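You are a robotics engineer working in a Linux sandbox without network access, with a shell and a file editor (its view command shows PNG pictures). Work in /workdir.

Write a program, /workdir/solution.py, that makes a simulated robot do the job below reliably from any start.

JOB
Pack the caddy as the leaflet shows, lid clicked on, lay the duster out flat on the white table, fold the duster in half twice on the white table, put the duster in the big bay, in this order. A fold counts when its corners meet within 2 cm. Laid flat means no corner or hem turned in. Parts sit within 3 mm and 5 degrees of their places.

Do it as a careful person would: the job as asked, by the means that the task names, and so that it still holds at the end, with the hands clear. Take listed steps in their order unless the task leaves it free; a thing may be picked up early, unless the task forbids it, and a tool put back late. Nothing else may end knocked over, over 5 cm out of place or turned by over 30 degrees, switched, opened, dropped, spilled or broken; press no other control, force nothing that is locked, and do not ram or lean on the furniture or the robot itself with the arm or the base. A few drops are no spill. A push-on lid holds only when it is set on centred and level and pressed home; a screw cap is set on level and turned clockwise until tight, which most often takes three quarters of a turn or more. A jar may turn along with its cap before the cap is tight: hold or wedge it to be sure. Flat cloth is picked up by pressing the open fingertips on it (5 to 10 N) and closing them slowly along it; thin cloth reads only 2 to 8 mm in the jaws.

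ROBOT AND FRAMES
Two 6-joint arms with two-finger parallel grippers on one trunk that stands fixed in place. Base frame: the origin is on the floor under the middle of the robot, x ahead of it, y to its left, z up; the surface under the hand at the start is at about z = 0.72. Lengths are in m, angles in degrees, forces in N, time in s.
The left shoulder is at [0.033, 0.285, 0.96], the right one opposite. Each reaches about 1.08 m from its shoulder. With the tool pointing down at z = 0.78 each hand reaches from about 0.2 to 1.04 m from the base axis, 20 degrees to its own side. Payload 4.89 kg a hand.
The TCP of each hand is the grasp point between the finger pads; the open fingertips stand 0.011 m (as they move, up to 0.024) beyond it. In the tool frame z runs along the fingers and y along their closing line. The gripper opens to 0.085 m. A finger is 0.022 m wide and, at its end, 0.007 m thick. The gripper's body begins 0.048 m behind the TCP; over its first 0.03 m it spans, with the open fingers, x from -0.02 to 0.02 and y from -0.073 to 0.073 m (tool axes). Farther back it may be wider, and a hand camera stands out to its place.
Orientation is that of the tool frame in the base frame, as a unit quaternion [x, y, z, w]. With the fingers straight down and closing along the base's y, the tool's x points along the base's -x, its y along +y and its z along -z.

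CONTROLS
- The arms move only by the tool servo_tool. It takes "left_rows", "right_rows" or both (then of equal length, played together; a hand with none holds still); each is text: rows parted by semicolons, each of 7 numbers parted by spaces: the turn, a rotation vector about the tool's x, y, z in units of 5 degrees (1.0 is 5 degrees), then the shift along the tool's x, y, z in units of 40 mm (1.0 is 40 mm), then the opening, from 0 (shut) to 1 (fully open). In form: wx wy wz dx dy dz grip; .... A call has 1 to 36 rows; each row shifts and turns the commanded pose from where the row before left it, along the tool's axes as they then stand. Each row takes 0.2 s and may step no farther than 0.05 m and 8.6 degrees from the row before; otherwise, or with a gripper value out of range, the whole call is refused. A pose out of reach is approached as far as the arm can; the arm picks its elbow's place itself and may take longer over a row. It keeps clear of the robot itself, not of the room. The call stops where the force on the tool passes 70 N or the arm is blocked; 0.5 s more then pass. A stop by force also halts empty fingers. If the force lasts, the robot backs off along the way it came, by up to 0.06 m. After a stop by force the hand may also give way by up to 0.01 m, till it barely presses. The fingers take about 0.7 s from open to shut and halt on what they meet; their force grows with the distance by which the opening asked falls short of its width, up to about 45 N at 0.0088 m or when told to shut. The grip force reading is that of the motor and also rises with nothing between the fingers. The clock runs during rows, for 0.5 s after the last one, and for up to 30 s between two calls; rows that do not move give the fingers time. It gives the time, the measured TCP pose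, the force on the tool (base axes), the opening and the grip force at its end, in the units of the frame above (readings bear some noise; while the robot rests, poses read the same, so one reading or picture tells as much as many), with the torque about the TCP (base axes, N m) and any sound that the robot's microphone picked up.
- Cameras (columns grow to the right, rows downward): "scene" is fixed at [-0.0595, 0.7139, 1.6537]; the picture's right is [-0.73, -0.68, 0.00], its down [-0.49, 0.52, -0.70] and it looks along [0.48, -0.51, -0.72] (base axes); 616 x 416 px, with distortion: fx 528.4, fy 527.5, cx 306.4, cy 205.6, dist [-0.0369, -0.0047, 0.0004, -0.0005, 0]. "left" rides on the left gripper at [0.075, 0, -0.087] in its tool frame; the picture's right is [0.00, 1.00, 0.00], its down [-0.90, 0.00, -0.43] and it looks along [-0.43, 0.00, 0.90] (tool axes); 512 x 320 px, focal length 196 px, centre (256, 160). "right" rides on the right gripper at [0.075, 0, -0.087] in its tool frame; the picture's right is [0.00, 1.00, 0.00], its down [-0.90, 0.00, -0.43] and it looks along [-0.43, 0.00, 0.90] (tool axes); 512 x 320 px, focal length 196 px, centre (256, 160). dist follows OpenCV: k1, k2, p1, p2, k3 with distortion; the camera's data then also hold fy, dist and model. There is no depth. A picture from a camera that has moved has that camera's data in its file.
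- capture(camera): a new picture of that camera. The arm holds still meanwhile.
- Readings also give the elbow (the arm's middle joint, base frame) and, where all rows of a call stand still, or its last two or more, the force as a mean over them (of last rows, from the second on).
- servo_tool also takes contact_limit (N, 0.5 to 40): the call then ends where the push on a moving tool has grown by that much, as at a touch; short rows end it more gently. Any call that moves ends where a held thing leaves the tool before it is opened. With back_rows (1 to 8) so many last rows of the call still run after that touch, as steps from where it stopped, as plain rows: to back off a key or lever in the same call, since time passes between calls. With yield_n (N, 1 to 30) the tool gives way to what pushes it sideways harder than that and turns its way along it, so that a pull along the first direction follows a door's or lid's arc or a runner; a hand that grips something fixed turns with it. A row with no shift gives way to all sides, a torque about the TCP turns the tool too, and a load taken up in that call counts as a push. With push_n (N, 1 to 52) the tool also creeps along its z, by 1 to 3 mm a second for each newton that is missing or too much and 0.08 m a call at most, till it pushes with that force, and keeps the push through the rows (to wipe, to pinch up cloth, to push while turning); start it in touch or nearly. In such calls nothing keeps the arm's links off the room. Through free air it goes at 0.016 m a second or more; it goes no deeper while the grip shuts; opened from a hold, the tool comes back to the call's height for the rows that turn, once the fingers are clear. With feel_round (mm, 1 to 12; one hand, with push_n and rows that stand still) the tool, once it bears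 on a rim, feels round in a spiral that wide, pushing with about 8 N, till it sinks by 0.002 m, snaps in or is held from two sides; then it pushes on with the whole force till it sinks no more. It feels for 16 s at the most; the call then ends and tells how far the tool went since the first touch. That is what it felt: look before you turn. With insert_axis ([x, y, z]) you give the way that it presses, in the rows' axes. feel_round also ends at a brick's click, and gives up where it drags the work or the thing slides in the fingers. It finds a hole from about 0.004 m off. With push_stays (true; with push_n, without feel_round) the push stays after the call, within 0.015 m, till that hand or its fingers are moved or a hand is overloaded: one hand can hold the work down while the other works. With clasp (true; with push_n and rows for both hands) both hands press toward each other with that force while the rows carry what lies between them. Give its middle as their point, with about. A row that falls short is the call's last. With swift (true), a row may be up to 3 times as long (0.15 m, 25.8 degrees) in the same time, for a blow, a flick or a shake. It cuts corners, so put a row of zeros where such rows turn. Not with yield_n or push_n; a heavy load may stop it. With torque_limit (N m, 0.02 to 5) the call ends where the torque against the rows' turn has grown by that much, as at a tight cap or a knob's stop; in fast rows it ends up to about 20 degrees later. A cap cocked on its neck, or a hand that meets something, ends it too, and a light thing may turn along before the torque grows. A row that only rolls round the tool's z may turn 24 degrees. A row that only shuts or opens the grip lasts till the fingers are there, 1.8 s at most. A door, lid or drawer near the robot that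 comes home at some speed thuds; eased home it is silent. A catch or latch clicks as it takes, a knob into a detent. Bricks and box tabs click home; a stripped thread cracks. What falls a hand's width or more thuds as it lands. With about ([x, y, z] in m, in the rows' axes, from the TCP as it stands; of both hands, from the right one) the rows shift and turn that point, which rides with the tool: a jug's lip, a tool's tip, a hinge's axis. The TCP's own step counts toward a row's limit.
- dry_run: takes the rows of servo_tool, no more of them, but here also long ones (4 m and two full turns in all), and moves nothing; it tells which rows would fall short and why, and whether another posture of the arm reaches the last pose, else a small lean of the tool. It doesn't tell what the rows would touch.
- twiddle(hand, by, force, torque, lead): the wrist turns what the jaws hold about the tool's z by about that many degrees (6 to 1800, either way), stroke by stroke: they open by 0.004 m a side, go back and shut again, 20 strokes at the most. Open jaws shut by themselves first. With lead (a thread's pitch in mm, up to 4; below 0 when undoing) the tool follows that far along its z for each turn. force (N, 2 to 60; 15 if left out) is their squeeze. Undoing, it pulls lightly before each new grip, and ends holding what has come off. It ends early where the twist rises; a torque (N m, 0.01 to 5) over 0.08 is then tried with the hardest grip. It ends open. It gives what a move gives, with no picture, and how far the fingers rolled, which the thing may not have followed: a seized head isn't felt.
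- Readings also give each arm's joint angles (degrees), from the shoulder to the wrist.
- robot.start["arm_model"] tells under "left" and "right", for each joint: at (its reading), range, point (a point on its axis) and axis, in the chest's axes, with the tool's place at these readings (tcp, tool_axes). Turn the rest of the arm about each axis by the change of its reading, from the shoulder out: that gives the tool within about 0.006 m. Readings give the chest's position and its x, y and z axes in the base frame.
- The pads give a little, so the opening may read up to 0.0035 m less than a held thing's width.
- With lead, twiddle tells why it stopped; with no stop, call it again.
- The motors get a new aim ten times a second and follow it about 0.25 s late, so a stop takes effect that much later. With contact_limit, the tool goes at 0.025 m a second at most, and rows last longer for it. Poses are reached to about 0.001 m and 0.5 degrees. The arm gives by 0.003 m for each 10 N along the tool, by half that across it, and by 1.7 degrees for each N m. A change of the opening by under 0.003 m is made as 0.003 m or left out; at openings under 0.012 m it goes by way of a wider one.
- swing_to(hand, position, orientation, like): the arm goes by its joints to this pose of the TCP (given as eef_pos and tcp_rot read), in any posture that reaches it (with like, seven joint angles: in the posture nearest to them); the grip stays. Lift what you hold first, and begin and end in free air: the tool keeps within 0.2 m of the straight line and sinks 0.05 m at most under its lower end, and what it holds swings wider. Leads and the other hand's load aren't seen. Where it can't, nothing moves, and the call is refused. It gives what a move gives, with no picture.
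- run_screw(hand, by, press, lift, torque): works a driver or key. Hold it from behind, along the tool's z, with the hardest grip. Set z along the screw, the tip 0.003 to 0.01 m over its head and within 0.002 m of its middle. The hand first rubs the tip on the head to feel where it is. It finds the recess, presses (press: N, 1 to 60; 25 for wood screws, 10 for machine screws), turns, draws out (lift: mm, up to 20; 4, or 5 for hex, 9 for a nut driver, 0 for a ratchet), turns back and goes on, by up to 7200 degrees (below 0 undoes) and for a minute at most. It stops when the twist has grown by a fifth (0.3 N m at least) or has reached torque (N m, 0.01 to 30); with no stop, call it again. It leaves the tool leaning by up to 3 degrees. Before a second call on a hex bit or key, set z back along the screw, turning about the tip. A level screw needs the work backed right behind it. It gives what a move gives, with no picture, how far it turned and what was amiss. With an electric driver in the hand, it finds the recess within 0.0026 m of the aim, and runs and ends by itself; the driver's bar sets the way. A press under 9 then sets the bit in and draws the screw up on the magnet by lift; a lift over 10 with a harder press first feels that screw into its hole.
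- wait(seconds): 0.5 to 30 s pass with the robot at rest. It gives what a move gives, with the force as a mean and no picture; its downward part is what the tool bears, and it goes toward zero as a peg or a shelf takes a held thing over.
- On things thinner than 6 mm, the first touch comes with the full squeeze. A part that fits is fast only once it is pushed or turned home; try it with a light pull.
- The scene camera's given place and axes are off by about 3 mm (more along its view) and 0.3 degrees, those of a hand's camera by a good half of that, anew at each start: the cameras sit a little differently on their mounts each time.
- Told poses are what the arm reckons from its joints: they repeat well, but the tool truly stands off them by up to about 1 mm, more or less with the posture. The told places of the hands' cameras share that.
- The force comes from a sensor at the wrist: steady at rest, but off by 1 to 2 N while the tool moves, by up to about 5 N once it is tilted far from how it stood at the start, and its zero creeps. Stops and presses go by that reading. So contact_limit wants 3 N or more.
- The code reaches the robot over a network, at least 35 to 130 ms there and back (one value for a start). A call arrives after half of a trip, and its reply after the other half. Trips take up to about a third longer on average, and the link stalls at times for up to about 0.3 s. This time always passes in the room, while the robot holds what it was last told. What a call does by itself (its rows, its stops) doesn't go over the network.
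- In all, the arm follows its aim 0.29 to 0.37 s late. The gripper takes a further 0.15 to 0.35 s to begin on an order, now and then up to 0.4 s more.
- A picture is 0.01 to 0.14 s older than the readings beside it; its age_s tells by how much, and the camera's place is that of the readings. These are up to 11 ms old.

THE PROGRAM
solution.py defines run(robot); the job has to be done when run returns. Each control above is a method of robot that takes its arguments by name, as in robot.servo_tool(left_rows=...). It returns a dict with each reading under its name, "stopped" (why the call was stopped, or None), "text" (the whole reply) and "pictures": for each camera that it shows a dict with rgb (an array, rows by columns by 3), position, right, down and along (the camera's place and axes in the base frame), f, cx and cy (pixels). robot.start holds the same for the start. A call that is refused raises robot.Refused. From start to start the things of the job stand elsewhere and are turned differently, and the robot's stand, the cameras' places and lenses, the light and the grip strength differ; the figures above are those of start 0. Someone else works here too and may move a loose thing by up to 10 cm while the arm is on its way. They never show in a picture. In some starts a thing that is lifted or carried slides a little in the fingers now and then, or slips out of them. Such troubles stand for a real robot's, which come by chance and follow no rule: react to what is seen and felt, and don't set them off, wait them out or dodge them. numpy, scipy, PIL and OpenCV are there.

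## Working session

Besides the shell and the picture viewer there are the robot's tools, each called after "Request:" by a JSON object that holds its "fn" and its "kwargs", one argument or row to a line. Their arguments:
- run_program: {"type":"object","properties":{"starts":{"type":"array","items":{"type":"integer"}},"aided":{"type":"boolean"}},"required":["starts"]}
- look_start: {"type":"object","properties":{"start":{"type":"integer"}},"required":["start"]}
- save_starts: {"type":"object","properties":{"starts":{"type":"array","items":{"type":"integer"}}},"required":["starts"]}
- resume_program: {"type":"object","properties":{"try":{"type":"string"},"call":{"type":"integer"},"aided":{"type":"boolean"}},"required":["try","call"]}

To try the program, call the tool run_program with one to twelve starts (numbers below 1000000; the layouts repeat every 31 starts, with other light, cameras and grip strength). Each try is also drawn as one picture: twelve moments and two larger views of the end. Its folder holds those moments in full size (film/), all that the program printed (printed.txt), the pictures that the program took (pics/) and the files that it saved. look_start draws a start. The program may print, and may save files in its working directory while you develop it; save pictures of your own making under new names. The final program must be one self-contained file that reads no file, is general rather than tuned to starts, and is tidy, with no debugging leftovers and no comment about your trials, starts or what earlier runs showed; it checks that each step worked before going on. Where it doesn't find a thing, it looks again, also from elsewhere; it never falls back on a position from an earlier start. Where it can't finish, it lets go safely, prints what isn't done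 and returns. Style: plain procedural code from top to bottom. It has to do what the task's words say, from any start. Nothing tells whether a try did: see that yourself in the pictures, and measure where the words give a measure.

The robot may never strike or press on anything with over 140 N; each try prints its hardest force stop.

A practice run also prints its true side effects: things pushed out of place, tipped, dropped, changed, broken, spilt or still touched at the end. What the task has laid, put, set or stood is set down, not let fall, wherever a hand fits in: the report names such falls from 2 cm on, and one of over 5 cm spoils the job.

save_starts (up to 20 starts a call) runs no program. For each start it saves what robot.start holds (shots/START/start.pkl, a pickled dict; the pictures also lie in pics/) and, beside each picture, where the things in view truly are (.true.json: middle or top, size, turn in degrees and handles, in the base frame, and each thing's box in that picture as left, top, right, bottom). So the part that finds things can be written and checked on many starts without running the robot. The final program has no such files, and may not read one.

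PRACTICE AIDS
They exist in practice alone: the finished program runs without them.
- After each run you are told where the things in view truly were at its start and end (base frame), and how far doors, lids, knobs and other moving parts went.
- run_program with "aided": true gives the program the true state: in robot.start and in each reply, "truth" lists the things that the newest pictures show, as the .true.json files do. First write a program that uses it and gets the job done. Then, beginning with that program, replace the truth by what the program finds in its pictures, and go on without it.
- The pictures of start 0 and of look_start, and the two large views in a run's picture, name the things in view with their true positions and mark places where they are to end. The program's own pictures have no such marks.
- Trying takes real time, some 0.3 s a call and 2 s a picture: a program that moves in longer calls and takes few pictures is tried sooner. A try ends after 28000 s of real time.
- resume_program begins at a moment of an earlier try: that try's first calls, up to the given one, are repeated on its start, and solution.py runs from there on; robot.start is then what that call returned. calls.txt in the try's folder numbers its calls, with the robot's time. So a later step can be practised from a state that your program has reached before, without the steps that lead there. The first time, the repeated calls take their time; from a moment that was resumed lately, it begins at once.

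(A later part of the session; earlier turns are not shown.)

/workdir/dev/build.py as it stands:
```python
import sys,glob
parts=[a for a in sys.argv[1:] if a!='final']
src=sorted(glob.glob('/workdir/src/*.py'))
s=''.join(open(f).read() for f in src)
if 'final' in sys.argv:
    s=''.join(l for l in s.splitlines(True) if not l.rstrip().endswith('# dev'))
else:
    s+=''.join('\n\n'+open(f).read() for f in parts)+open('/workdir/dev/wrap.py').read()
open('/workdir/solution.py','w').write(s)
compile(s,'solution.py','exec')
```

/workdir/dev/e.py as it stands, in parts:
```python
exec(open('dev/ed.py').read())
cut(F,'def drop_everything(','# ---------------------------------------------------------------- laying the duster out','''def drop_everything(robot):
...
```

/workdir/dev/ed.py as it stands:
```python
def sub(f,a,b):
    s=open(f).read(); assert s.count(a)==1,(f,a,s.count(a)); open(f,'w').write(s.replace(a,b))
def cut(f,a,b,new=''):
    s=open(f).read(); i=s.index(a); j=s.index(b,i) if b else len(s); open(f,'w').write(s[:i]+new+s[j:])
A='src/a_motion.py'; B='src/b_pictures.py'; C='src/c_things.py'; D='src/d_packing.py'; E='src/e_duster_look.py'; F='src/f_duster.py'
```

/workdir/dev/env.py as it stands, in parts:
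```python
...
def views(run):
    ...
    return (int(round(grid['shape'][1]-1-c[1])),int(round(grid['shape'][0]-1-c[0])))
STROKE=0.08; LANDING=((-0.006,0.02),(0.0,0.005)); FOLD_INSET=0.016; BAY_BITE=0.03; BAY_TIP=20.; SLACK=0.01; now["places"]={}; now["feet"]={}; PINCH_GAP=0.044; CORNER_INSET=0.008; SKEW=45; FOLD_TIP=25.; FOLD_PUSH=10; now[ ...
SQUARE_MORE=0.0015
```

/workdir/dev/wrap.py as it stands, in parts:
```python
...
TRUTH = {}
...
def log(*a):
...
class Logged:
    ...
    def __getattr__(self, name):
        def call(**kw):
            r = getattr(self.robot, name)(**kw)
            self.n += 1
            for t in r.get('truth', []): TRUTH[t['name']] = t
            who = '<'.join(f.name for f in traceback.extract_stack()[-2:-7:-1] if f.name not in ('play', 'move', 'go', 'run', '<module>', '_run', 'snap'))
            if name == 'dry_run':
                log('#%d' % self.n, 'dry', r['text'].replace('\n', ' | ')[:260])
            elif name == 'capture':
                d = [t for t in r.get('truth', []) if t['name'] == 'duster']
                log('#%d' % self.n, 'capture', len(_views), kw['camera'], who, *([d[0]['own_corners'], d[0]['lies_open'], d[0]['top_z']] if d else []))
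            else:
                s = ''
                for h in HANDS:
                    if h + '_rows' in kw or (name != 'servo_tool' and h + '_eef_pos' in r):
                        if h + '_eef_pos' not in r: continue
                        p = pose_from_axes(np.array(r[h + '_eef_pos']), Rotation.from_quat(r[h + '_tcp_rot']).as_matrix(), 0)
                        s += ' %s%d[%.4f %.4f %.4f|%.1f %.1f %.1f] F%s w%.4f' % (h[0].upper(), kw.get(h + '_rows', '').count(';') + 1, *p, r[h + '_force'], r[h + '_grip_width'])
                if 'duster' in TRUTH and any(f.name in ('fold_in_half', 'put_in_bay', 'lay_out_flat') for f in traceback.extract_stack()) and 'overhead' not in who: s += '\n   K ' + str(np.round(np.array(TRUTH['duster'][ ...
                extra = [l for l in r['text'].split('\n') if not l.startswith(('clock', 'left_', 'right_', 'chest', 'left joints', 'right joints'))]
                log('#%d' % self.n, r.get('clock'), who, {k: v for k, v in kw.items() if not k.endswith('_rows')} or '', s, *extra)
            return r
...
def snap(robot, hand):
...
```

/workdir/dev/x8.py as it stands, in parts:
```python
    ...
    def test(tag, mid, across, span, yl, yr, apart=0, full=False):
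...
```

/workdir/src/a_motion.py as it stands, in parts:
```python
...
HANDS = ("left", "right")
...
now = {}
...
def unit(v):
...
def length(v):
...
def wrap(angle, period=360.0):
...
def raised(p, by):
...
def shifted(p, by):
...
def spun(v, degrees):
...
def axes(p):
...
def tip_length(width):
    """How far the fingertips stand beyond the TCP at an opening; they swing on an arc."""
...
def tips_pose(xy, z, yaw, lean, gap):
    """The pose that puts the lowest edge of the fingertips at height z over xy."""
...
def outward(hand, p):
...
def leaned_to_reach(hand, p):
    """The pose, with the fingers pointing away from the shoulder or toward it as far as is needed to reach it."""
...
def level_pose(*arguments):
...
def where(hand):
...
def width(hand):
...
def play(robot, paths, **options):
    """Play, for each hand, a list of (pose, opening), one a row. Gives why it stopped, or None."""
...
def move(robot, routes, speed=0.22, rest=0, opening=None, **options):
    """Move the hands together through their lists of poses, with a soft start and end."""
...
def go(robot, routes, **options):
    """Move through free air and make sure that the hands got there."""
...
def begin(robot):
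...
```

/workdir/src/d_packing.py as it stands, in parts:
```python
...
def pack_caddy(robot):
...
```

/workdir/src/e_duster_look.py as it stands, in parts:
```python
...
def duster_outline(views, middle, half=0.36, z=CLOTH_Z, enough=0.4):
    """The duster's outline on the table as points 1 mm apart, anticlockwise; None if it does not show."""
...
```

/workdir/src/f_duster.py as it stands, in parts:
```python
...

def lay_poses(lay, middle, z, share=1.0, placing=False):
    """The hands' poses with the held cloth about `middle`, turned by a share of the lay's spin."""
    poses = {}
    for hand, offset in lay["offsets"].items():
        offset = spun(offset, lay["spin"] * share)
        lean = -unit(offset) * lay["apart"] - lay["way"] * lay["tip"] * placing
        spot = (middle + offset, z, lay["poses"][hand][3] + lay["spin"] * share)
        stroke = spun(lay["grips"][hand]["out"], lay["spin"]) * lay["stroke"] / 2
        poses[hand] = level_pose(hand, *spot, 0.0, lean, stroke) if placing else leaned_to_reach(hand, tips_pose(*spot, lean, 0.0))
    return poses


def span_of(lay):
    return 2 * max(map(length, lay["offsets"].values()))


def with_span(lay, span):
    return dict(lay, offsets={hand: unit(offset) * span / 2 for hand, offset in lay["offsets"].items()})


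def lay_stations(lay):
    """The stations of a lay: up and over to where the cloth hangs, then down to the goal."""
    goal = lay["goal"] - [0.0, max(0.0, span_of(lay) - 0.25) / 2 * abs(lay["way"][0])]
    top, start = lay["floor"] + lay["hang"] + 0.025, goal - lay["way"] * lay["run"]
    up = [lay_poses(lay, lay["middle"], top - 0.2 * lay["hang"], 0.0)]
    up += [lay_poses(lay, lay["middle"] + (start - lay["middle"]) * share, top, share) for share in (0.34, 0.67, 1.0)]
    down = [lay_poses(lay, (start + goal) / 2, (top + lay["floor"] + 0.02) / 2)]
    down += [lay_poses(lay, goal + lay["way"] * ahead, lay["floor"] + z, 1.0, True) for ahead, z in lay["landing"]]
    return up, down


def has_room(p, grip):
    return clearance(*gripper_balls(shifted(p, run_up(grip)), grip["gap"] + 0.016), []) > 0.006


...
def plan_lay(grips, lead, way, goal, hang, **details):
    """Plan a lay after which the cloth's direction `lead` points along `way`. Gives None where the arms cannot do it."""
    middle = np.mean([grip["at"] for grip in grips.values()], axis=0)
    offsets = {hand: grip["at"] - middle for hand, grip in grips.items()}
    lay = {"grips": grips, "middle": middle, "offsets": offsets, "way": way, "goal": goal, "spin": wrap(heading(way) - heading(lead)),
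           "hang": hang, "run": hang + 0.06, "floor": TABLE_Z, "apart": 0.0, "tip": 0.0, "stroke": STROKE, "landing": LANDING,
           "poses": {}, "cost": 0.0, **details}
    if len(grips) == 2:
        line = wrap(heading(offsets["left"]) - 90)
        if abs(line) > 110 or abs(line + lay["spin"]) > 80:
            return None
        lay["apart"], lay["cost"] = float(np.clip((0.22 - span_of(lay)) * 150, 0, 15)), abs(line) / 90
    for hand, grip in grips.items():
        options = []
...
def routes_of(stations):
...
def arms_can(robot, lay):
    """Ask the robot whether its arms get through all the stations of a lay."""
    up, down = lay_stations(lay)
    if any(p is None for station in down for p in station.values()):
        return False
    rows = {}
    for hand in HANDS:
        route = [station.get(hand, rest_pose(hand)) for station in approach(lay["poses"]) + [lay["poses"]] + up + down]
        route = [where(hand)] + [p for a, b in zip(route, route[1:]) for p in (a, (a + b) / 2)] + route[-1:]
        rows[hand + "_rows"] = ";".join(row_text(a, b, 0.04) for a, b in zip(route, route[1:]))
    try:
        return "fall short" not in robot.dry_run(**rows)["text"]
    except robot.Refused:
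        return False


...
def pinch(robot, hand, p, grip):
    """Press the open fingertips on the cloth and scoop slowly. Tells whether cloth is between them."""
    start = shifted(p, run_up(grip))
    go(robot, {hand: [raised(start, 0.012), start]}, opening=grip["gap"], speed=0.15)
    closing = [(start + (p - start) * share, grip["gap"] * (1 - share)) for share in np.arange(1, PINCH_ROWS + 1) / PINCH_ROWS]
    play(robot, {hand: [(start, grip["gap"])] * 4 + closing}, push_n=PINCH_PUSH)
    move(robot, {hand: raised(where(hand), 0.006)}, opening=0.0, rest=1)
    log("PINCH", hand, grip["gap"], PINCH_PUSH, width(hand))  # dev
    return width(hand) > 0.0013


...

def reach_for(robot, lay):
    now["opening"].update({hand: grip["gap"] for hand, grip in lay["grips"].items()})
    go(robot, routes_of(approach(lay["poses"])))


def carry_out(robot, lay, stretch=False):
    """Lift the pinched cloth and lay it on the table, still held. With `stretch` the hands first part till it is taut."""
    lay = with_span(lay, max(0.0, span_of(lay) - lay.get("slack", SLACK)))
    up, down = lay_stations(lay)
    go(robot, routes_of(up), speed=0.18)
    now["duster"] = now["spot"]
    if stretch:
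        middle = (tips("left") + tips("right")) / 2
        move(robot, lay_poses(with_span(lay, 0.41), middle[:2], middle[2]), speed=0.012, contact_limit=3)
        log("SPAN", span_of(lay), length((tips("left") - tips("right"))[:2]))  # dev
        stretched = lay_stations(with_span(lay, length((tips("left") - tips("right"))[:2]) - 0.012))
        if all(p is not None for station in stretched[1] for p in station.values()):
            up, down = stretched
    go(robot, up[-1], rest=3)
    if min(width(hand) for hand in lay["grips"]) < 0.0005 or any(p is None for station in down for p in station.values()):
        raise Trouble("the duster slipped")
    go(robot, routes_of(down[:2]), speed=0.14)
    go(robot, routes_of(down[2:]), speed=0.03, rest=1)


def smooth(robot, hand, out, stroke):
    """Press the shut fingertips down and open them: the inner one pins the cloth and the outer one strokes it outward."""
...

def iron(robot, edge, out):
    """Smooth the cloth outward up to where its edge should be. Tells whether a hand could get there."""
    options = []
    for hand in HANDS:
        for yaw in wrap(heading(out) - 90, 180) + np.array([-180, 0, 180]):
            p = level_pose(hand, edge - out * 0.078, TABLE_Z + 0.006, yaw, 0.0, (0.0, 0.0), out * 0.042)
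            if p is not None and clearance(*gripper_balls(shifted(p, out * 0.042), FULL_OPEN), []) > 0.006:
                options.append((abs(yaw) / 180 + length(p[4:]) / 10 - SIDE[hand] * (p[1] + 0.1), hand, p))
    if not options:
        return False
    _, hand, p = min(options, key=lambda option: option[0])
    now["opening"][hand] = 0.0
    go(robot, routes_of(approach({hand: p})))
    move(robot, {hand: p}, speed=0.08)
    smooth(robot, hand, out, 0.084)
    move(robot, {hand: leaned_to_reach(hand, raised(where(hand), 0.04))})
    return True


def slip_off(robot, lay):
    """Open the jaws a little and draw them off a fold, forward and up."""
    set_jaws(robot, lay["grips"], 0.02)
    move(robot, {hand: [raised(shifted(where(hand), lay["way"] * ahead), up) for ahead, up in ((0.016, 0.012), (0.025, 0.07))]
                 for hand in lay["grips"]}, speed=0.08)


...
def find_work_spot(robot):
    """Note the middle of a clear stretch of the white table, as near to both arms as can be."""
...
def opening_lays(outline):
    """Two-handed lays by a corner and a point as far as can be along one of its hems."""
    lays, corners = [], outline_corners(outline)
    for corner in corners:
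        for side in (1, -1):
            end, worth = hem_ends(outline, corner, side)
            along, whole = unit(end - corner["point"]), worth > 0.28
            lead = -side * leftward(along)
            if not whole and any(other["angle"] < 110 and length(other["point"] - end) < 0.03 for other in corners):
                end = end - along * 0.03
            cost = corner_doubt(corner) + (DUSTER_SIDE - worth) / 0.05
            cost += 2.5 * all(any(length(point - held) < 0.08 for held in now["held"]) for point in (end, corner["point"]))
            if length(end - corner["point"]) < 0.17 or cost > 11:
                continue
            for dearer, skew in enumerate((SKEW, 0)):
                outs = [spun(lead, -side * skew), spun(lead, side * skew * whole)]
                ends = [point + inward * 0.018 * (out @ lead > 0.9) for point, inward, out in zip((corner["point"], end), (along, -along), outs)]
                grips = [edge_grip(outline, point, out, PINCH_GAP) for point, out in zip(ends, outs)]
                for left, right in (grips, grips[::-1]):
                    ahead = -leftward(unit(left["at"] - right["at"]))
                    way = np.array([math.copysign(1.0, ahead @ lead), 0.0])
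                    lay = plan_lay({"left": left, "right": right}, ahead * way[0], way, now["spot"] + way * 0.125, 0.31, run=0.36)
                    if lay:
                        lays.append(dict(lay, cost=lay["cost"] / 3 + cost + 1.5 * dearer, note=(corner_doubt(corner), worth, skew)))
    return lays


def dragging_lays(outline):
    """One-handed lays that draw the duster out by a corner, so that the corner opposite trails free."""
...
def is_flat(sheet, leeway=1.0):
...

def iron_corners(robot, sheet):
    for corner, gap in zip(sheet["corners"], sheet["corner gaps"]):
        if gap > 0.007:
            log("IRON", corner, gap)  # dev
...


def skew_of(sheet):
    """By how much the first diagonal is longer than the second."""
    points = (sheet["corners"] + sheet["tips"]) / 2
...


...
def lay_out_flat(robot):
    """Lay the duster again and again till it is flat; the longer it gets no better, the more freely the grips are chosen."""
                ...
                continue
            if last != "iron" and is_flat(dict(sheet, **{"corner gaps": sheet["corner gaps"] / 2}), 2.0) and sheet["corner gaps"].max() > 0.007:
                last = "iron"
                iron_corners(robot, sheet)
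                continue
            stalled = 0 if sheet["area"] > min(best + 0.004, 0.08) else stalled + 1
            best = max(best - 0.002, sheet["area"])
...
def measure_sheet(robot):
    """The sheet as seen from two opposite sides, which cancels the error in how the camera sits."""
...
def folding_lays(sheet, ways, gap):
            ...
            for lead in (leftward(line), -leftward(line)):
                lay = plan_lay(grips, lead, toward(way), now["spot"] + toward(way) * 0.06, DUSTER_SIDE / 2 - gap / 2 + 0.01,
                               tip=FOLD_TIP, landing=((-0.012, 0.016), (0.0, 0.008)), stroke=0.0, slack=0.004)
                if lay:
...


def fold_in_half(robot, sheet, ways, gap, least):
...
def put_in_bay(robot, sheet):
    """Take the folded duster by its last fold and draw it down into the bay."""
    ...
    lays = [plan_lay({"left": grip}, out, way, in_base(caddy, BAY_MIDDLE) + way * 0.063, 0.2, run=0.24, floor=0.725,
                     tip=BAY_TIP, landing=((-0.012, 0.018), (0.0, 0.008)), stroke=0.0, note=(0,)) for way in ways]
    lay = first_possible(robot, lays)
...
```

```bash
cd /workdir && dev/fk 019 fold2 170 175; dev/fk 019 fold1 172; dev/fk 018 fold2 158 157 161 164
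```

```text
170 MEET fold2 [26, 43, 71, 95, 111, 136] 0.32 0.75
  reach_for  w58.5 58.5 z 53 (-149   88   1) (-154   59   1) ( 158   54   1) ( 146   76   3)
  press      w58.5 58.5 z 29 (-152   84   1) (-156   56   1) ( 156   55   1) ( 144   77   3)
  press      w60.0 58.5 z 25 (-154   83   1) (-157   54   1) ( 154   58   1) ( 142   80   3)
  press      w60.0 58.5 z  1 (-154   82   1) (-157   53   1) ( 154   58   1) ( 142   80   3)
  press      w60.0 60.0 z -2 (-154   82   1) (-157   53   1) ( 154   56   1) ( 142   79   3)
  pinch_toge w 3.2  4.4 z  3 (-135   83   1) (-145   43   1) ( 153   48   1) ( 132   79   3)
  pinch_toge w 3.2  3.2 z  4 (-135   84   1) (-145   43   1) ( 152   47   1) ( 133   78   3)
  carry_out  w 2.4  3.2 z171 (   8   73  38) (   5    2   8) (  42  -33   1) (   2   59  27)
  carry_out  w 2.4  3.2 z172 (   8   72  38) (   6    0   9) (  42  -34   1) (   3   58  27)
  carry_out  w 2.4  2.7 z 19 ( 133   80  12) ( 169   -5   3) ( 203  -35   1) ( 148   62   5)
  carry_out  w 2.4  3.2 z 10 ( 137   80  12) ( 174   -6   4) ( 204  -37   1) ( 151   60   7)
  set_jaws   w20.4 20.1 z 10 ( 137   80  12) ( 175   -5   4) ( 205  -36   1) ( 152   60   6)
  slip_off   w20.4 20.1 z 79 ( 162   81  12) ( 200   -5   4) ( 230  -36   1) ( 177   61   6)
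175 MEET fold2 [15, 19, 28, 32, 33, 35] 0.26 0.742
  reach_for  w58.0 58.4 z 55 ( 163   77   9) (-169   74  14) (-165   78   1) ( 164   77   1)
  press      w58.0 58.4 z 29 ( 163   77   9) (-169   75  14) (-165   78   1) ( 164   77   1)
  press      w59.2 58.4 z 26 ( 163   79   9) (-169   75  14) (-166   78   1) ( 163   78   1)
  press      w59.2 58.4 z  1 ( 163   78   9) (-169   75  14) (-166   78   1) ( 164   77   1)
  press      w59.2 59.2 z -1 ( 163   76   9) (-169   75  14) (-166   79   1) ( 164   75   1)
  pinch_toge w 3.6  6.8 z  3 ( 130   84  11) (-148   72  14) (-145   76   1) ( 142   76   1)
  pinch_toge w 3.2  2.4 z  5 ( 130   80  11) (-147   62  15) (-144   68   1) ( 142   72   1)
  carry_out  w 3.2  2.4 z172 (  15   82  40) ( -25   69  29) (  -7   76  21) (  -1   63  22)
  carry_out  w 3.2  2.4 z172 (  14   82  39) ( -26   69  29) (  -8   77  21) (  -2   64  21)
  carry_out  w 3.2  2.4 z 18 ( 138   80  25) ( 117   62   1) ( 148   81   8) ( 156   69   6)
  carry_out  w 3.2  2.4 z 10 ( 140   80  22) ( 126   61   1) ( 153   78   9) ( 160   65  10)
  set_jaws   w20.4 20.4 z 10 ( 140   81  22) ( 126   62   1) ( 153   79   8) ( 160   66   9)
  slip_off   w20.4 20.4 z 80 ( 164   81  22) ( 150   62   1) ( 177   79   8) ( 184   66   9)
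172 MEET fold1 [14, 43, 314, 317, 332, 335] 0.5 0.746
  reach_for  w54.1 54.1 z 53 (-160  163   1) ( 161  161  10) ( 168 -168   1) (-159 -161   1)
  press      w54.1 54.1 z 29 (-162  162   1) ( 159  162  10) ( 168 -167   1) (-159 -163   1)
  press      w54.7 54.1 z 25 (-164  161   1) ( 159  163  10) ( 169 -166   1) (-159 -163   1)
  press      w54.7 54.1 z  0 (-164  162   1) ( 159  162  10) ( 168 -167   1) (-160 -163   1)
  press      w54.7 54.7 z -2 (-164  162   1) ( 159  162  10) ( 167 -167   1) (-161 -162   1)
  pinch_toge w 1.9  1.9 z  1 (-138  163   1) ( 146  150  10) ( 123 -181   1) (-119 -164   1)
  pinch_toge w 1.9  1.9 z  5 (-138  162   1) ( 146  150  10) ( 123 -181   1) (-119 -164   1)
  carry_out  w 1.9  1.9 z172 (   7  153  29) (  18  153  26) (  62 -172  49) (   0 -149  47)
  carry_out  w 1.9  1.9 z173 (   5  154  30) (  13  154  26) (  62 -172  49) (   1 -149  47)
  carry_out  w 1.9  1.9 z 17 ( 145  151   1) ( 158  154  10) ( 144 -180   1) ( 107 -154   4)
  carry_out  w 1.9  1.9 z  8 ( 149  153   1) ( 159  155  10) ( 145 -179   1) ( 108 -158   3)
  set_jaws   w19.8 19.8 z  8 ( 149  153   1) ( 159  155  10) ( 146 -179   1) ( 109 -157   5)
  slip_off   w19.8 19.8 z 78 ( 174  153   1) ( 184  155  10) ( 171 -179   1) ( 134 -157   4)
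158 MEET fold2 [28, 69, 82, 110, 151, 175] 0.32 0.75
  take_grips w40.0 39.6 z 57 (-162   70   5) ( 145   61   2) ( 166   75   1) (-166   74   1)
  pinch      w40.0 39.6 z 32 (-162   71   5) ( 145   61   2) ( 166   75   1) (-166   75   1)
  pinch      w 2.0 39.6 z 30 (-141   85   3) ( 128   73   2) ( 154   87   1) (-158   81   1)
  pinch      w 2.0 39.6 z 30 (-139   87   3) ( 129   72   2) ( 155   86   1) (-156   82   1)
  pinch      w 2.0 39.6 z  5 (-139   87   3) ( 129   71   2) ( 155   85   1) (-156   83   1)
  pinch      w 2.0  5.2 z  3 (-145   66   3) ( 128   56   2) ( 155   67   1) (-161   60   1)
  pinch      w 2.0  2.0 z  3 (-145   68   2) ( 127   56   2) ( 156   67   1) (-161   60   1)
  carry_out  w 2.0  1.6 z181 (   0   65  35) (   2   55  49) ( -37   -6   1) ( -63 -104   1)
  carry_out  w 2.0  1.6 z182 (   0   63  35) (   3   53  49) ( -37   -6   1) ( -61 -105   1)
  carry_out  w 2.0  1.6 z 18 ( 143   69   8) ( 133   44   2) ( 173   -4   1) ( 134 -109   1)
  carry_out  w 2.0  2.0 z 10 ( 150   68   7) ( 137   44   2) ( 184   -5   1) ( 141 -106   1)
  set_jaws   w20.0 20.0 z 10 ( 150   68   7) ( 137   44   2) ( 184   -5   1) ( 140 -106   1)
  slip_off   w20.0 20.0 z 80 ( 174   69   7) ( 161   45   2) ( 209   -4   1) ( 165 -105   1)
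157 MEET fold2 [14, 17, 19, 20, 21, 35] 0.27 0.743
  take_grips w56.3 56.0 z 55 ( 172   79   3) ( 160   79   7) (-173   74   1) (-163   69   1)
  pinch      w56.3 56.0 z 29 ( 173   78   3) ( 161   78   7) (-172   76   1) (-162   71   1)
  pinch      w 3.1 56.0 z 28 ( 146  102   3) ( 130  103   6) (-140  102   1) (-139   91   1)
  pinch      w 3.1 56.0 z 29 ( 147  103   3) ( 130  104   6) (-139  104   1) (-138   93   1)
  pinch      w 3.1 56.0 z  4 ( 147  103   3) ( 130  104   6) (-139  105   1) (-138   94   1)
  pinch      w 3.1  3.6 z  3 ( 149   82   3) ( 132   85   7) (-140   84   1) (-139   74   1)
  pinch      w 3.1  2.8 z  4 ( 149   82   3) ( 132   86   6) (-140   84   1) (-140   74   1)
  carry_out  w 3.1  2.8 z174 (  11   79  23) (  12   91  42) (  -3   73  25) (   0   64  21)
  carry_out  w 3.1  2.8 z173 (  10   78  21) (  11   90  41) (  -2   71  24) (  -1   63  20)
  carry_out  w 3.1  2.8 z 18 ( 157   84   2) ( 141   92   5) ( 143   76   1) ( 154   62   2)
  carry_out  w 3.1  3.1 z 10 ( 162   81   4) ( 143   90   5) ( 151   74   1) ( 162   60   4)
  set_jaws   w19.9 19.9 z  9 ( 162   82   3) ( 144   91   5) ( 151   74   1) ( 162   61   4)
  slip_off   w19.9 19.9 z 80 ( 187   81   4) ( 169   91   5) ( 176   73   1) ( 187   60   4)
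161 MEET fold2 [15, 17, 32, 43, 43, 44] 0.27 0.747
  take_grips w56.4 56.4 z 56 (-174   70   1) (-156   66   2) ( 172   84   2) ( 162   82   1)
  pinch      w56.4 56.4 z 29 (-173   71   1) (-154   67   2) ( 173   81   2) ( 163   80   1)
  pinch      w 8.5 56.4 z 29 (-148   90   1) (-127   83   2) ( 142  105   3) ( 138   99   1)
  pinch      w 7.5 56.4 z 29 (-147   91   1) (-126   83   2) ( 139  106   3) ( 139   98   1)
  smooth     w56.4 56.4 z 26 (-166   79   1) (-146   74   2) ( 162   95   3) ( 160   89   1)
  take_grips w64.4 56.4 z 32 (-165   80   1) (-146   75   2) ( 162   95   3) ( 160   88   1)
  pinch      w64.4 56.4 z 29 (-165   79   1) (-146   73   2) ( 163   93   3) ( 161   87   1)
  pinch      w 4.0 56.4 z 29 (-138   99   1) (-118   90   2) ( 126  117   3) ( 128  109   1)
  pinch      w 3.2 56.4 z 29 (-137  100   1) (-118   91   2) ( 121  119   3) ( 124  112   1)
  pinch      w 3.2 56.4 z  4 (-137  102   1) (-118   93   2) ( 121  119   3) ( 124  112   1)
  pinch      w 3.2  3.2 z  3 (-144   73   1) (-123   67   2) ( 131   94   3) ( 131   90   1)
  pinch      w 3.2  2.9 z  3 (-144   72   1) (-123   67   2) ( 131   94   3) ( 131   90   1)
  carry_out  w 3.2  2.9 z173 (   4   57  22) (  -2   54  48) (  14   86  38) (  -5   74  31)
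  carry_out  w 3.2  2.9 z173 (   9   58  22) (   1   54  48) (  18   86  38) (   0   74  30)
  carry_out  w 3.2  2.9 z 19 ( 152   64   2) ( 105   59   2) ( 140   93   2) ( 149   79   1)
  carry_out  w 3.6  3.2 z 10 ( 158   65   2) ( 116   58   2) ( 144   94   2) ( 153   80   1)
  set_jaws   w19.6 20.4 z 10 ( 158   66   2) ( 116   59   2) ( 143   94   2) ( 153   80   1)
  slip_off   w19.6 20.4 z 79 ( 183   66   2) ( 141   59   2) ( 168   94   2) ( 178   80   1)
164 MEET fold2 [1, 27, 28, 38, 55, 55] 0.27 0.75
  take_grips w56.4 55.9 z 55 (-172   72   1) (-168   74   3) ( 162   77   1) ( 146   68   5)
  pinch      w56.4 55.9 z 30 (-172   72   1) (-168   74   3) ( 162   77   1) ( 145   69   5)
  pinch      w 7.9 55.9 z 29 (-145   97   1) (-141   99   3) ( 134  101   1) ( 125   88   1)
  pinch      w 2.9 55.9 z 30 (-143   99   1) (-138  100   2) ( 126  108   1) ( 117   96   1)
  pinch      w 2.9 55.9 z  4 (-143   98   1) (-138   99   2) ( 126  107   1) ( 116   94   1)
  pinch      w 2.9  2.9 z  3 (-154   66   1) (-149   67   3) ( 130   84   1) ( 121   84   1)
  pinch      w 2.9  2.4 z  4 (-155   64   1) (-148   65   3) ( 130   86   1) ( 121   85   1)
  carry_out  w 2.9  2.4 z173 (  -6   40  14) ( -25   67  34) (   6   87  37) (  -9   89  42)
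  carry_out  w 2.9  2.4 z173 (  -8   40  13) ( -27   67  34) (   5   87  37) (  -8   90  42)
  carry_out  w 2.9  2.4 z 19 ( 158   46   1) ( 128   70   1) ( 143   96   2) ( 141   96   1)
  carry_out  w 2.9  2.4 z 10 ( 167   46   1) ( 138   69   1) ( 143   96   2) ( 143   95   1)
  set_jaws   w19.9 20.4 z 10 ( 168   46   1) ( 138   69   1) ( 144   96   2) ( 144   95   1)
  slip_off   w19.6 20.4 z 79 ( 193   47   1) ( 163   70   1) ( 169   97   2) ( 169   96   1)
```

```bash
cd /workdir && for s in 170 172; do grep -E -B3 -A22 '^SQUARE' runs/019_start$s/log.txt | grep -E '^(SKEW|SQUARE|SHEET|#[0-9]+ [0-9.]+ (square|press)|   K)' | cut -c1-230; echo; done; cat dev/vz.py | head -30
```

```text
SHEET lay 0.9621 [0.3318, 0.3305, 0.3125, 0.3274] [0.0038, 0.0108, 0.0142, 0.0114] [0.002, 0.0051, 0.0011, 0.0042]
SKEW 0.0064 [0.4266, 0.4409]
SQUARE 0.0064 [0.5191, 0.0327, 0.75, 0.0, 0.0, 0.0] [0.7762, -0.2681, 0.75, 0.0, 0.0, 0.0]
#291 656.3 square_up<lay_out_flat   L15[0.5171 0.0318 0.8000|-0.2 -0.2 0.0] F[-0.5, -0.3, -1.1] w0.0000 R15[0.7765 -0.2670 0.8000|0.0 -0.2 0.0] F[0.9, 0.6, 0.9] w0.0000
   K [[779, 34, 721], [503, 50, 731], [469, -259, 733], [792, -283, 722]]
#292 657.4 press<square_up   L2[0.5193 0.0323 0.7496|0.3 -0.2 -0.0] F[-0.3, -0.1, -0.7] w0.0000
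   K [[779, 34, 721], [503, 49, 732], [469, -259, 733], [792, -283, 722]]
#293 659.1 press<square_up<lay_out_flat {'push_n': 5, 'push_stays': True}  L5[0.5193 0.0332 0.7453|-0.2 0.3 -0.2] F[-1.5, 0.3, 6.1] w0.0000
   K [[779, 34, 721], [503, 50, 729], [469, -259, 733], [792, -283, 722]]
#294 660.2 press<square_up   R2[0.7769 -0.2680 0.7496|0.0 0.2 0.3] F[1.3, 0.4, 0.6] w0.0000
   K [[779, 34, 721], [503, 50, 729], [469, -259, 733], [792, -283, 722]]
#295 661.9 press<square_up<lay_out_flat {'push_n': 5, 'push_stays': True}  R5[0.7761 -0.2678 0.7453|0.0 0.1 -0.2] F[-0.2, 0.0, 6.1] w0.0000
   K [[779, 34, 721], [503, 50, 729], [469, -259, 733], [792, -284, 723]]
#296 663.4 square_up<lay_out_flat   L4[0.5174 0.0351 0.7455|-0.2 0.3 -0.3] F[0.4, -1.5, 3.1] w0.0000 R4[0.7779 -0.2700 0.7450|0.0 0.2 0.0] F[0.2, 1.9, 7.8] w0.0000
   K [[779, 34, 721], [501, 53, 728], [469, -259, 733], [793, -286, 723]]
#297 664.3 square_up<lay_out_flat   L1[0.5171 0.0355 0.7832|-0.2 0.3 -0.2] F[-0.6, 0.6, -2.5] w0.0000 R1[0.7777 -0.2708 0.7817|0.0 0.1 -0.2] F[1.8, 0.3, -0.1] w0.0000
   K [[779, 34, 721], [502, 53, 730], [469, -259, 733], [793, -285, 722]]
SHEET square 0.966 [0.3323, 0.331, 0.3131, 0.3273] [0.0027, 0.0091, 0.0137, 0.0094] [0.0027, 0.0045, 0.0009, 0.0038]
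SKEW 0.0027 [0.4266, 0.446]

SHEET iron 0.9826 [0.3274, 0.3293, 0.326, 0.3283] [0.0083, 0.0005, 0.0019, 0.0076] [0.0017, 0.0014, 0.0017, 0.0032]
SKEW -0.0069 [0.4522, 0.4671]
SQUARE -0.0069 [0.8261, 0.0199, 0.75, 0.0, 0.0, 0.0] [0.5269, -0.2591, 0.75, 0.0, 0.0, 0.0]
#194 422.3 square_up<lay_out_flat   L18[0.8260 0.0202 0.7998|0.1 0.2 0.5] F[-0.4, 0.7, 0.6] w0.0000 R18[0.5269 -0.2591 0.7994|0.0 -0.2 0.0] F[0.5, -0.1, 0.5] w0.0000
   K [[520, 48, 721], [841, 33, 730], [836, -296, 721], [508, -273, 728]]
#195 423.4 press<square_up   L2[0.8265 0.0201 0.7501|0.1 0.0 -0.2] F[-0.1, 0.4, 0.3] w0.0000
   K [[520, 48, 721], [841, 33, 730], [836, -296, 721], [508, -273, 728]]
#196 425.2 press<square_up<lay_out_flat {'push_n': 5, 'push_stays': True}  L5[0.8266 0.0199 0.7451|-0.3 -0.1 0.0] F[-1.2, 1.1, 6.6] w0.0000
   K [[520, 48, 721], [841, 33, 730], [836, -296, 721], [508, -273, 728]]
#197 426.4 press<square_up   R2[0.5268 -0.2585 0.7496|0.0 -0.2 0.0] F[0.3, 0.0, 0.5] w0.0000
   K [[520, 48, 721], [841, 33, 730], [836, -296, 721], [511, -276, 721]]
#198 428.1 press<square_up<lay_out_flat {'push_n': 5, 'push_stays': True}  R5[0.5271 -0.2595 0.7453|0.0 0.5 0.3] F[-3.5, 0.1, 13.1] w0.0000
   K [[520, 48, 721], [841, 33, 730], [836, -296, 721], [511, -277, 721]]
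#199 429.7 square_up<lay_out_flat   L4[0.8282 0.0213 0.7451|-0.3 -0.1 -0.1] F[-0.4, -0.6, 4.7] w0.0000 R4[0.5257 -0.2606 0.7451|0.0 0.5 0.3] F[1.1, 1.1, 7.5] w0.0000
   K [[520, 48, 721], [843, 34, 730], [836, -296, 721], [509, -278, 721]]
#200 430.6 square_up<lay_out_flat   L1[0.8287 0.0217 0.7827|-0.3 -0.1 0.0] F[-0.4, 0.1, 0.6] w0.0000 R1[0.5239 -0.2618 0.7825|0.0 0.5 -0.1] F[-0.8, -0.4, 0.3] w0.0000
   K [[520, 48, 721], [842, 34, 730], [836, -296, 721], [508, -277, 721]]
SHEET square 0.9878 [0.3283, 0.3295, 0.3266, 0.3292] [0.0085, 0.0008, 0.002, 0.0076] [0.0014, 0.0011, 0.0014, 0.0035]
SKEW -0.0046 [0.4564, 0.4671]

from env import *
# zoomed cloth views: vz.py run start.view ...
ims=[]; C={}
for a in sys.argv[2:]:
    s,i=a.split('.'); d='/workdir/runs/%03d_start%s'%(int(sys.argv[1]),s)
    if d not in C: C[d]=views(d)
    v=C[d][int(i)]; t=v['truth']['duster']; c=np.array(t['centre'][:2]); h=0.2 if t['lies_open']>0.4 else 0.13
    g=make_grid(c-h,c+h,h/210)
    col=from_above(v,g,CLOTH_Z)[0]; im=show(np.clip((col-0.35)*1.6+0.35,0,9))
    for k in t['own_corners']: cv2.circle(im,px(g,k),3,(0,0,255) if k[2]<0.7235 else (255,0,255),1)
    cv2.putText(im,'%s %.2f z%.3f'%(a,t['lies_open'],t['top_z']),(2,16),0,0.55,(0,0,0),1); ims.append(im)
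mont(ims,'/workdir/view/a.png',3,1)
```

```bash
cd /workdir
python3 - <<'E'
exec(open('dev/ed.py').read())
sub(F,'''def lay_poses(lay, middle, z, share=1.0, placing=False):
    """The hands' poses with the held cloth about `middle`, turned by a share of the lay's spin."""
    poses = {}
    for hand, offset in lay["offsets"].items():
        offset = spun(offset, lay["spin"] * share)
        lean = -unit(offset) * lay["apart"] - lay["way"] * lay["tip"] * placing
        spot = (middle + offset, z, lay["poses"][hand][3] + lay["spin"] * share)
        stroke = spun(lay["grips"][hand]["out"], lay["spin"]) * lay["stroke"] / 2
        poses[hand] = level_pose(hand, *spot, 0.0, lean, stroke) if placing else leaned_to_reach(hand, tips_pose(*spot, lean, 0.0))
    return poses
''','''def lay_poses(lay, middle, z, share=1.0, placing=False):
    """The hands' poses with the held cloth about `middle`, turned by a share of the lay's spin."""
    poses = {}
    for hand, offset in lay["offsets"].items():
        offset = spun(offset, lay["spin"] * share)
        lean = -unit(offset) * lay["apart"] - lay["way"] * lay["tip"] * placing
        spot = (middle + offset, z, lay["poses"][hand][3] + lay["spin"] * share)
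        stroke = spun(lay["grips"][hand]["out"], lay["spin"]) * lay["stroke"] / 2
        poses[hand] = level_pose(hand, *spot, 0.0, lean, stroke) if placing else leaned_to_reach(hand, tips_pose(*spot, lean, 0.0))
    return poses


def landing_of(lay):
    """The last stations of a lay. Where a flap hangs beyond the jaws, they first draw back so that it trails outward."""
    ends, flap = lay_poses(lay, lay["goal"], lay["floor"], placing=True), lay["flap"]
    if any(p is None for p in ends.values()):
        return [ends]
    high = flap + 0.008
    steps = ((0.7 * high, 0, high), (0.7 * high, 0.9 * flap, 0.45 * flap), (0.7 * high, 1.2 * flap, 0.007), (0, 0, 0.004))
    return [{hand: raised(shifted(p, -lay["way"] * back - spun(lay["grips"][hand]["out"], lay["spin"]) * inward), z) for hand, p in ends.items()}
            for back, inward, z in (steps if flap else ((0.014, 0, 0.016), (0, 0, 0.008)))]
''')
cut(F,'''    goal = lay["goal"] - [0.0, max''','''def has_room''','''    lay = dict(lay, goal=lay["goal"] - [0.0, max(0.0, span_of(lay) - 0.25) / 2 * abs(lay["way"][0])])
    top, start = lay["floor"] + lay["hang"] + 0.025, lay["goal"] - lay["way"] * lay["run"]
    up = [lay_poses(lay, lay["middle"], top - 0.2 * lay["hang"], 0.0)]
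    up += [lay_poses(lay, lay["middle"] + (start - lay["middle"]) * share, top, share) for share in (0.34, 0.67, 1.0)]
    return up, [lay_poses(lay, start + lay["way"] * 0.35 * lay["run"], top - 0.25 * (top - lay["floor"]))] + landing_of(lay)


''')
sub(F,'"stroke": STROKE, "landing": LANDING,','"stroke": STROKE, "flap": CORNER_INSET + 0.006,')
sub(F,'''    return width(hand) > 0.0013
''','''    return width(hand) > 0.0008
''')
sub(F,'''now["spot"] + way * 0.125, 0.31, run=0.36)''','''now["spot"] + way * (0.138 - 0.7 * CORNER_INSET), 0.325 - 0.7 * CORNER_INSET, run=0.36)''')
sub(F,'''tip=FOLD_TIP, landing=((-0.012, 0.016), (0.0, 0.008)), stroke=0.0, slack=0.004)''','''tip=FOLD_TIP, flap=0.0, stroke=0.0, slack=0.004, run=0.26)''')
sub(F,'''DUSTER_SIDE / 2 - gap / 2 + 0.01,''','''DUSTER_SIDE / 2 - gap / 2,''')
sub(F,'''tip=BAY_TIP, landing=((-0.012, 0.018), (0.0, 0.008)), stroke=0.0,''','''tip=BAY_TIP, flap=0.0, stroke=0.0,''')
cut(F,'''    for hand in HANDS:
        p, paths[hand] = where(hand), []''','''def reach_for''','''    count = round(gap / 0.0032)
    for hand in HANDS:
        p, paths[hand] = where(hand), []
        for row in range(1, count + 4):
            asked, reached = [gap * np.clip(1 - late / count, 0, 1) for late in (row, row - 1.5)]
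            back = axes(p)[:, 2] * (tip_length(gap) - tip_length(reached))
            paths[hand].append((raised(p + [*back, 0, 0, 0], 0.0012 * max(0, row - count)), asked))
    play(robot, paths)
    move(robot, {hand: raised(where(hand), 0.003) for hand in HANDS}, opening=0.0, rest=1)
    for hand in HANDS: log("PINCH", hand, gap, FOLD_PUSH, width(hand)); snap(robot, hand)  # dev


''')
sub(F,'''    go(robot, routes_of(down[:2]), speed=0.14)
    go(robot, routes_of(down[2:]), speed=0.03, rest=1)
''','''    go(robot, routes_of(down[:2]), speed=0.14)
    if len(down) > 3: go(robot, routes_of(down[2:4]), speed=0.04); down = down[2:]  # dev
    go(robot, routes_of(down[2:]), speed=0.04, rest=1)
    for hand in lay["grips"]: snap(robot, hand)  # dev
''')
sub(F,'''            if last != "iron" and is_flat(dict(sheet, **{"corner gaps": sheet["corner gaps"] / 2}), 2.0) and sheet["corner gaps"].max() > 0.007:
                last = "iron"
                iron_corners(robot, sheet)
                continue
''','')
cut(F,'def iron_corners','def skew_of')
cut(F,'def iron(robot','def slip_off')
W='dev/wrap.py'
sub(W,'''r[h + '_force'], r[h + '_grip_width'])''','''r[h + '_force'], r[h + '_grip_width'])
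                        if 'press' in who or 'pinch' in who or 'smooth' in who: s += ' T%s' % r[h + '_torque']''')
sub('dev/env.py','STROKE=0.08;','STROKE=0.08; ')
E
cat > dev/x4.py <<'E'
def meet(tag):
    K = np.array(TRUTH['duster']['own_corners'])
    log('MEET', tag, sorted(round(length(K[i] - K[j]) * 1000) for i in range(4) for j in range(i)), TRUTH['duster']['lies_open'], TRUTH['duster']['top_z'])
def run(robot):
    global PINCH_ROWS, PINCH_PUSH, PINCH_GAP, SPREAD_PUSH, STROKE, CORNER_INSET, SKEW, SLACK, ROUNDS, FOLD_TIP, FOLD_PUSH, BAY_BITE, BAY_TIP, FOLD_INSET, SQUARE_MORE
    begin(robot)
    seed = int(robot.start['pictures']['scene']['rgb'].astype(int).sum()); rng = np.random.default_rng(seed)
    PINCH_ROWS = 10; PINCH_PUSH = int(rng.choice([8, 14])); PINCH_GAP = 0.044; SLACK = 0.008; FOLD_TIP = 25.0; SKEW = 45; BAY_BITE = 0.03; BAY_TIP = 10.0; ROUNDS = 11
    CORNER_INSET = float(rng.choice([0.023, 0.036, 0.048])); SQUARE_MORE = 0.0025
    SPREAD_PUSH = int(rng.choice([6, 14])); STROKE = 0.06
    FOLD_INSET = 0.016; FOLD_PUSH = 12; gap1 = float(rng.choice([0.03, 0.054])); gap2 = 0.032
    log('PARAMS', 'in', CORNER_INSET, 'pinch', PINCH_PUSH, 'spread', SPREAD_PUSH, 'gap1', gap1)
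    pack_caddy(robot)
    find_work_spot(robot)
    lay_out_flat(robot); sheet = measure_sheet(robot); meet('flat')
    sheet = fold_in_half(robot, sheet, (225, 45, 240, 60, 180, 0), gap1, 0.001); meet('fold1')
    sheet = fold_in_half(robot, sheet, (180, 150, 210, 0), gap2, 0.001); meet('fold2')
    put_in_bay(robot, sheet); meet('bay')
E
python3 dev/build.py dev/x4.py && cat > dev/t.py <<'E'
from env import *
import env
V=views('/workdir/runs/019_start173')
for inset in (0.023,0.048):
  env.CORNER_INSET=inset; env.STROKE=0.06
  now['spot']=np.array([0.67,-0.12])
  for i,v in enumerate(V):
    if 'lay' in v and 'lay_out_flat' in v['who']:
        c=np.array(v['truth']['duster']['centre'][:2]); o=duster_outline([v],c,0.45)
        L=sorted([l for l in opening_lays(o)+dragging_lays(o) if l],key=lambda l:l['cost'])
        up,down=lay_stations(L[0]); print(inset,i,len(L),len(L[0]['grips']),len(down))
  for d in down: print({h:np.round(p,3).tolist() for h,p in d.items()})
E
cd dev && python3 t.py
```

```text
0.023 30 25 1 5
0.023 31 42 1 5
0.023 32 38 1 5
0.023 33 43 1 5
0.023 34 44 1 5
{'right': [0.67, -0.067, 1.078, 0.0, 0.0, 0.0]}
{'right': [0.67, -0.334, 0.781, 0.0, 0.0, 0.0]}
{'right': [0.67, -0.308, 0.757, 0.0, 0.0, 0.0]}
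{'right': [0.67, -0.299, 0.751, 0.0, 0.0, 0.0]}
{'right': [0.67, -0.36, 0.748, 0.0, 0.0, 0.0]}
0.048 30 25 1 5
0.048 31 39 1 5
0.048 32 38 1 5
0.048 33 41 1 5
0.048 34 46 1 5
{'right': [0.67, -0.067, 1.078, 0.0, 0.0, 0.0]}
{'right': [0.67, -0.317, 0.806, 0.0, 0.0, 0.0]}
{'right': [0.67, -0.268, 0.768, 0.0, 0.0, 0.0]}
{'right': [0.67, -0.252, 0.751, 0.0, 0.0, 0.0]}
{'right': [0.67, -0.36, 0.748, 0.0, 0.0, 0.0]}
```

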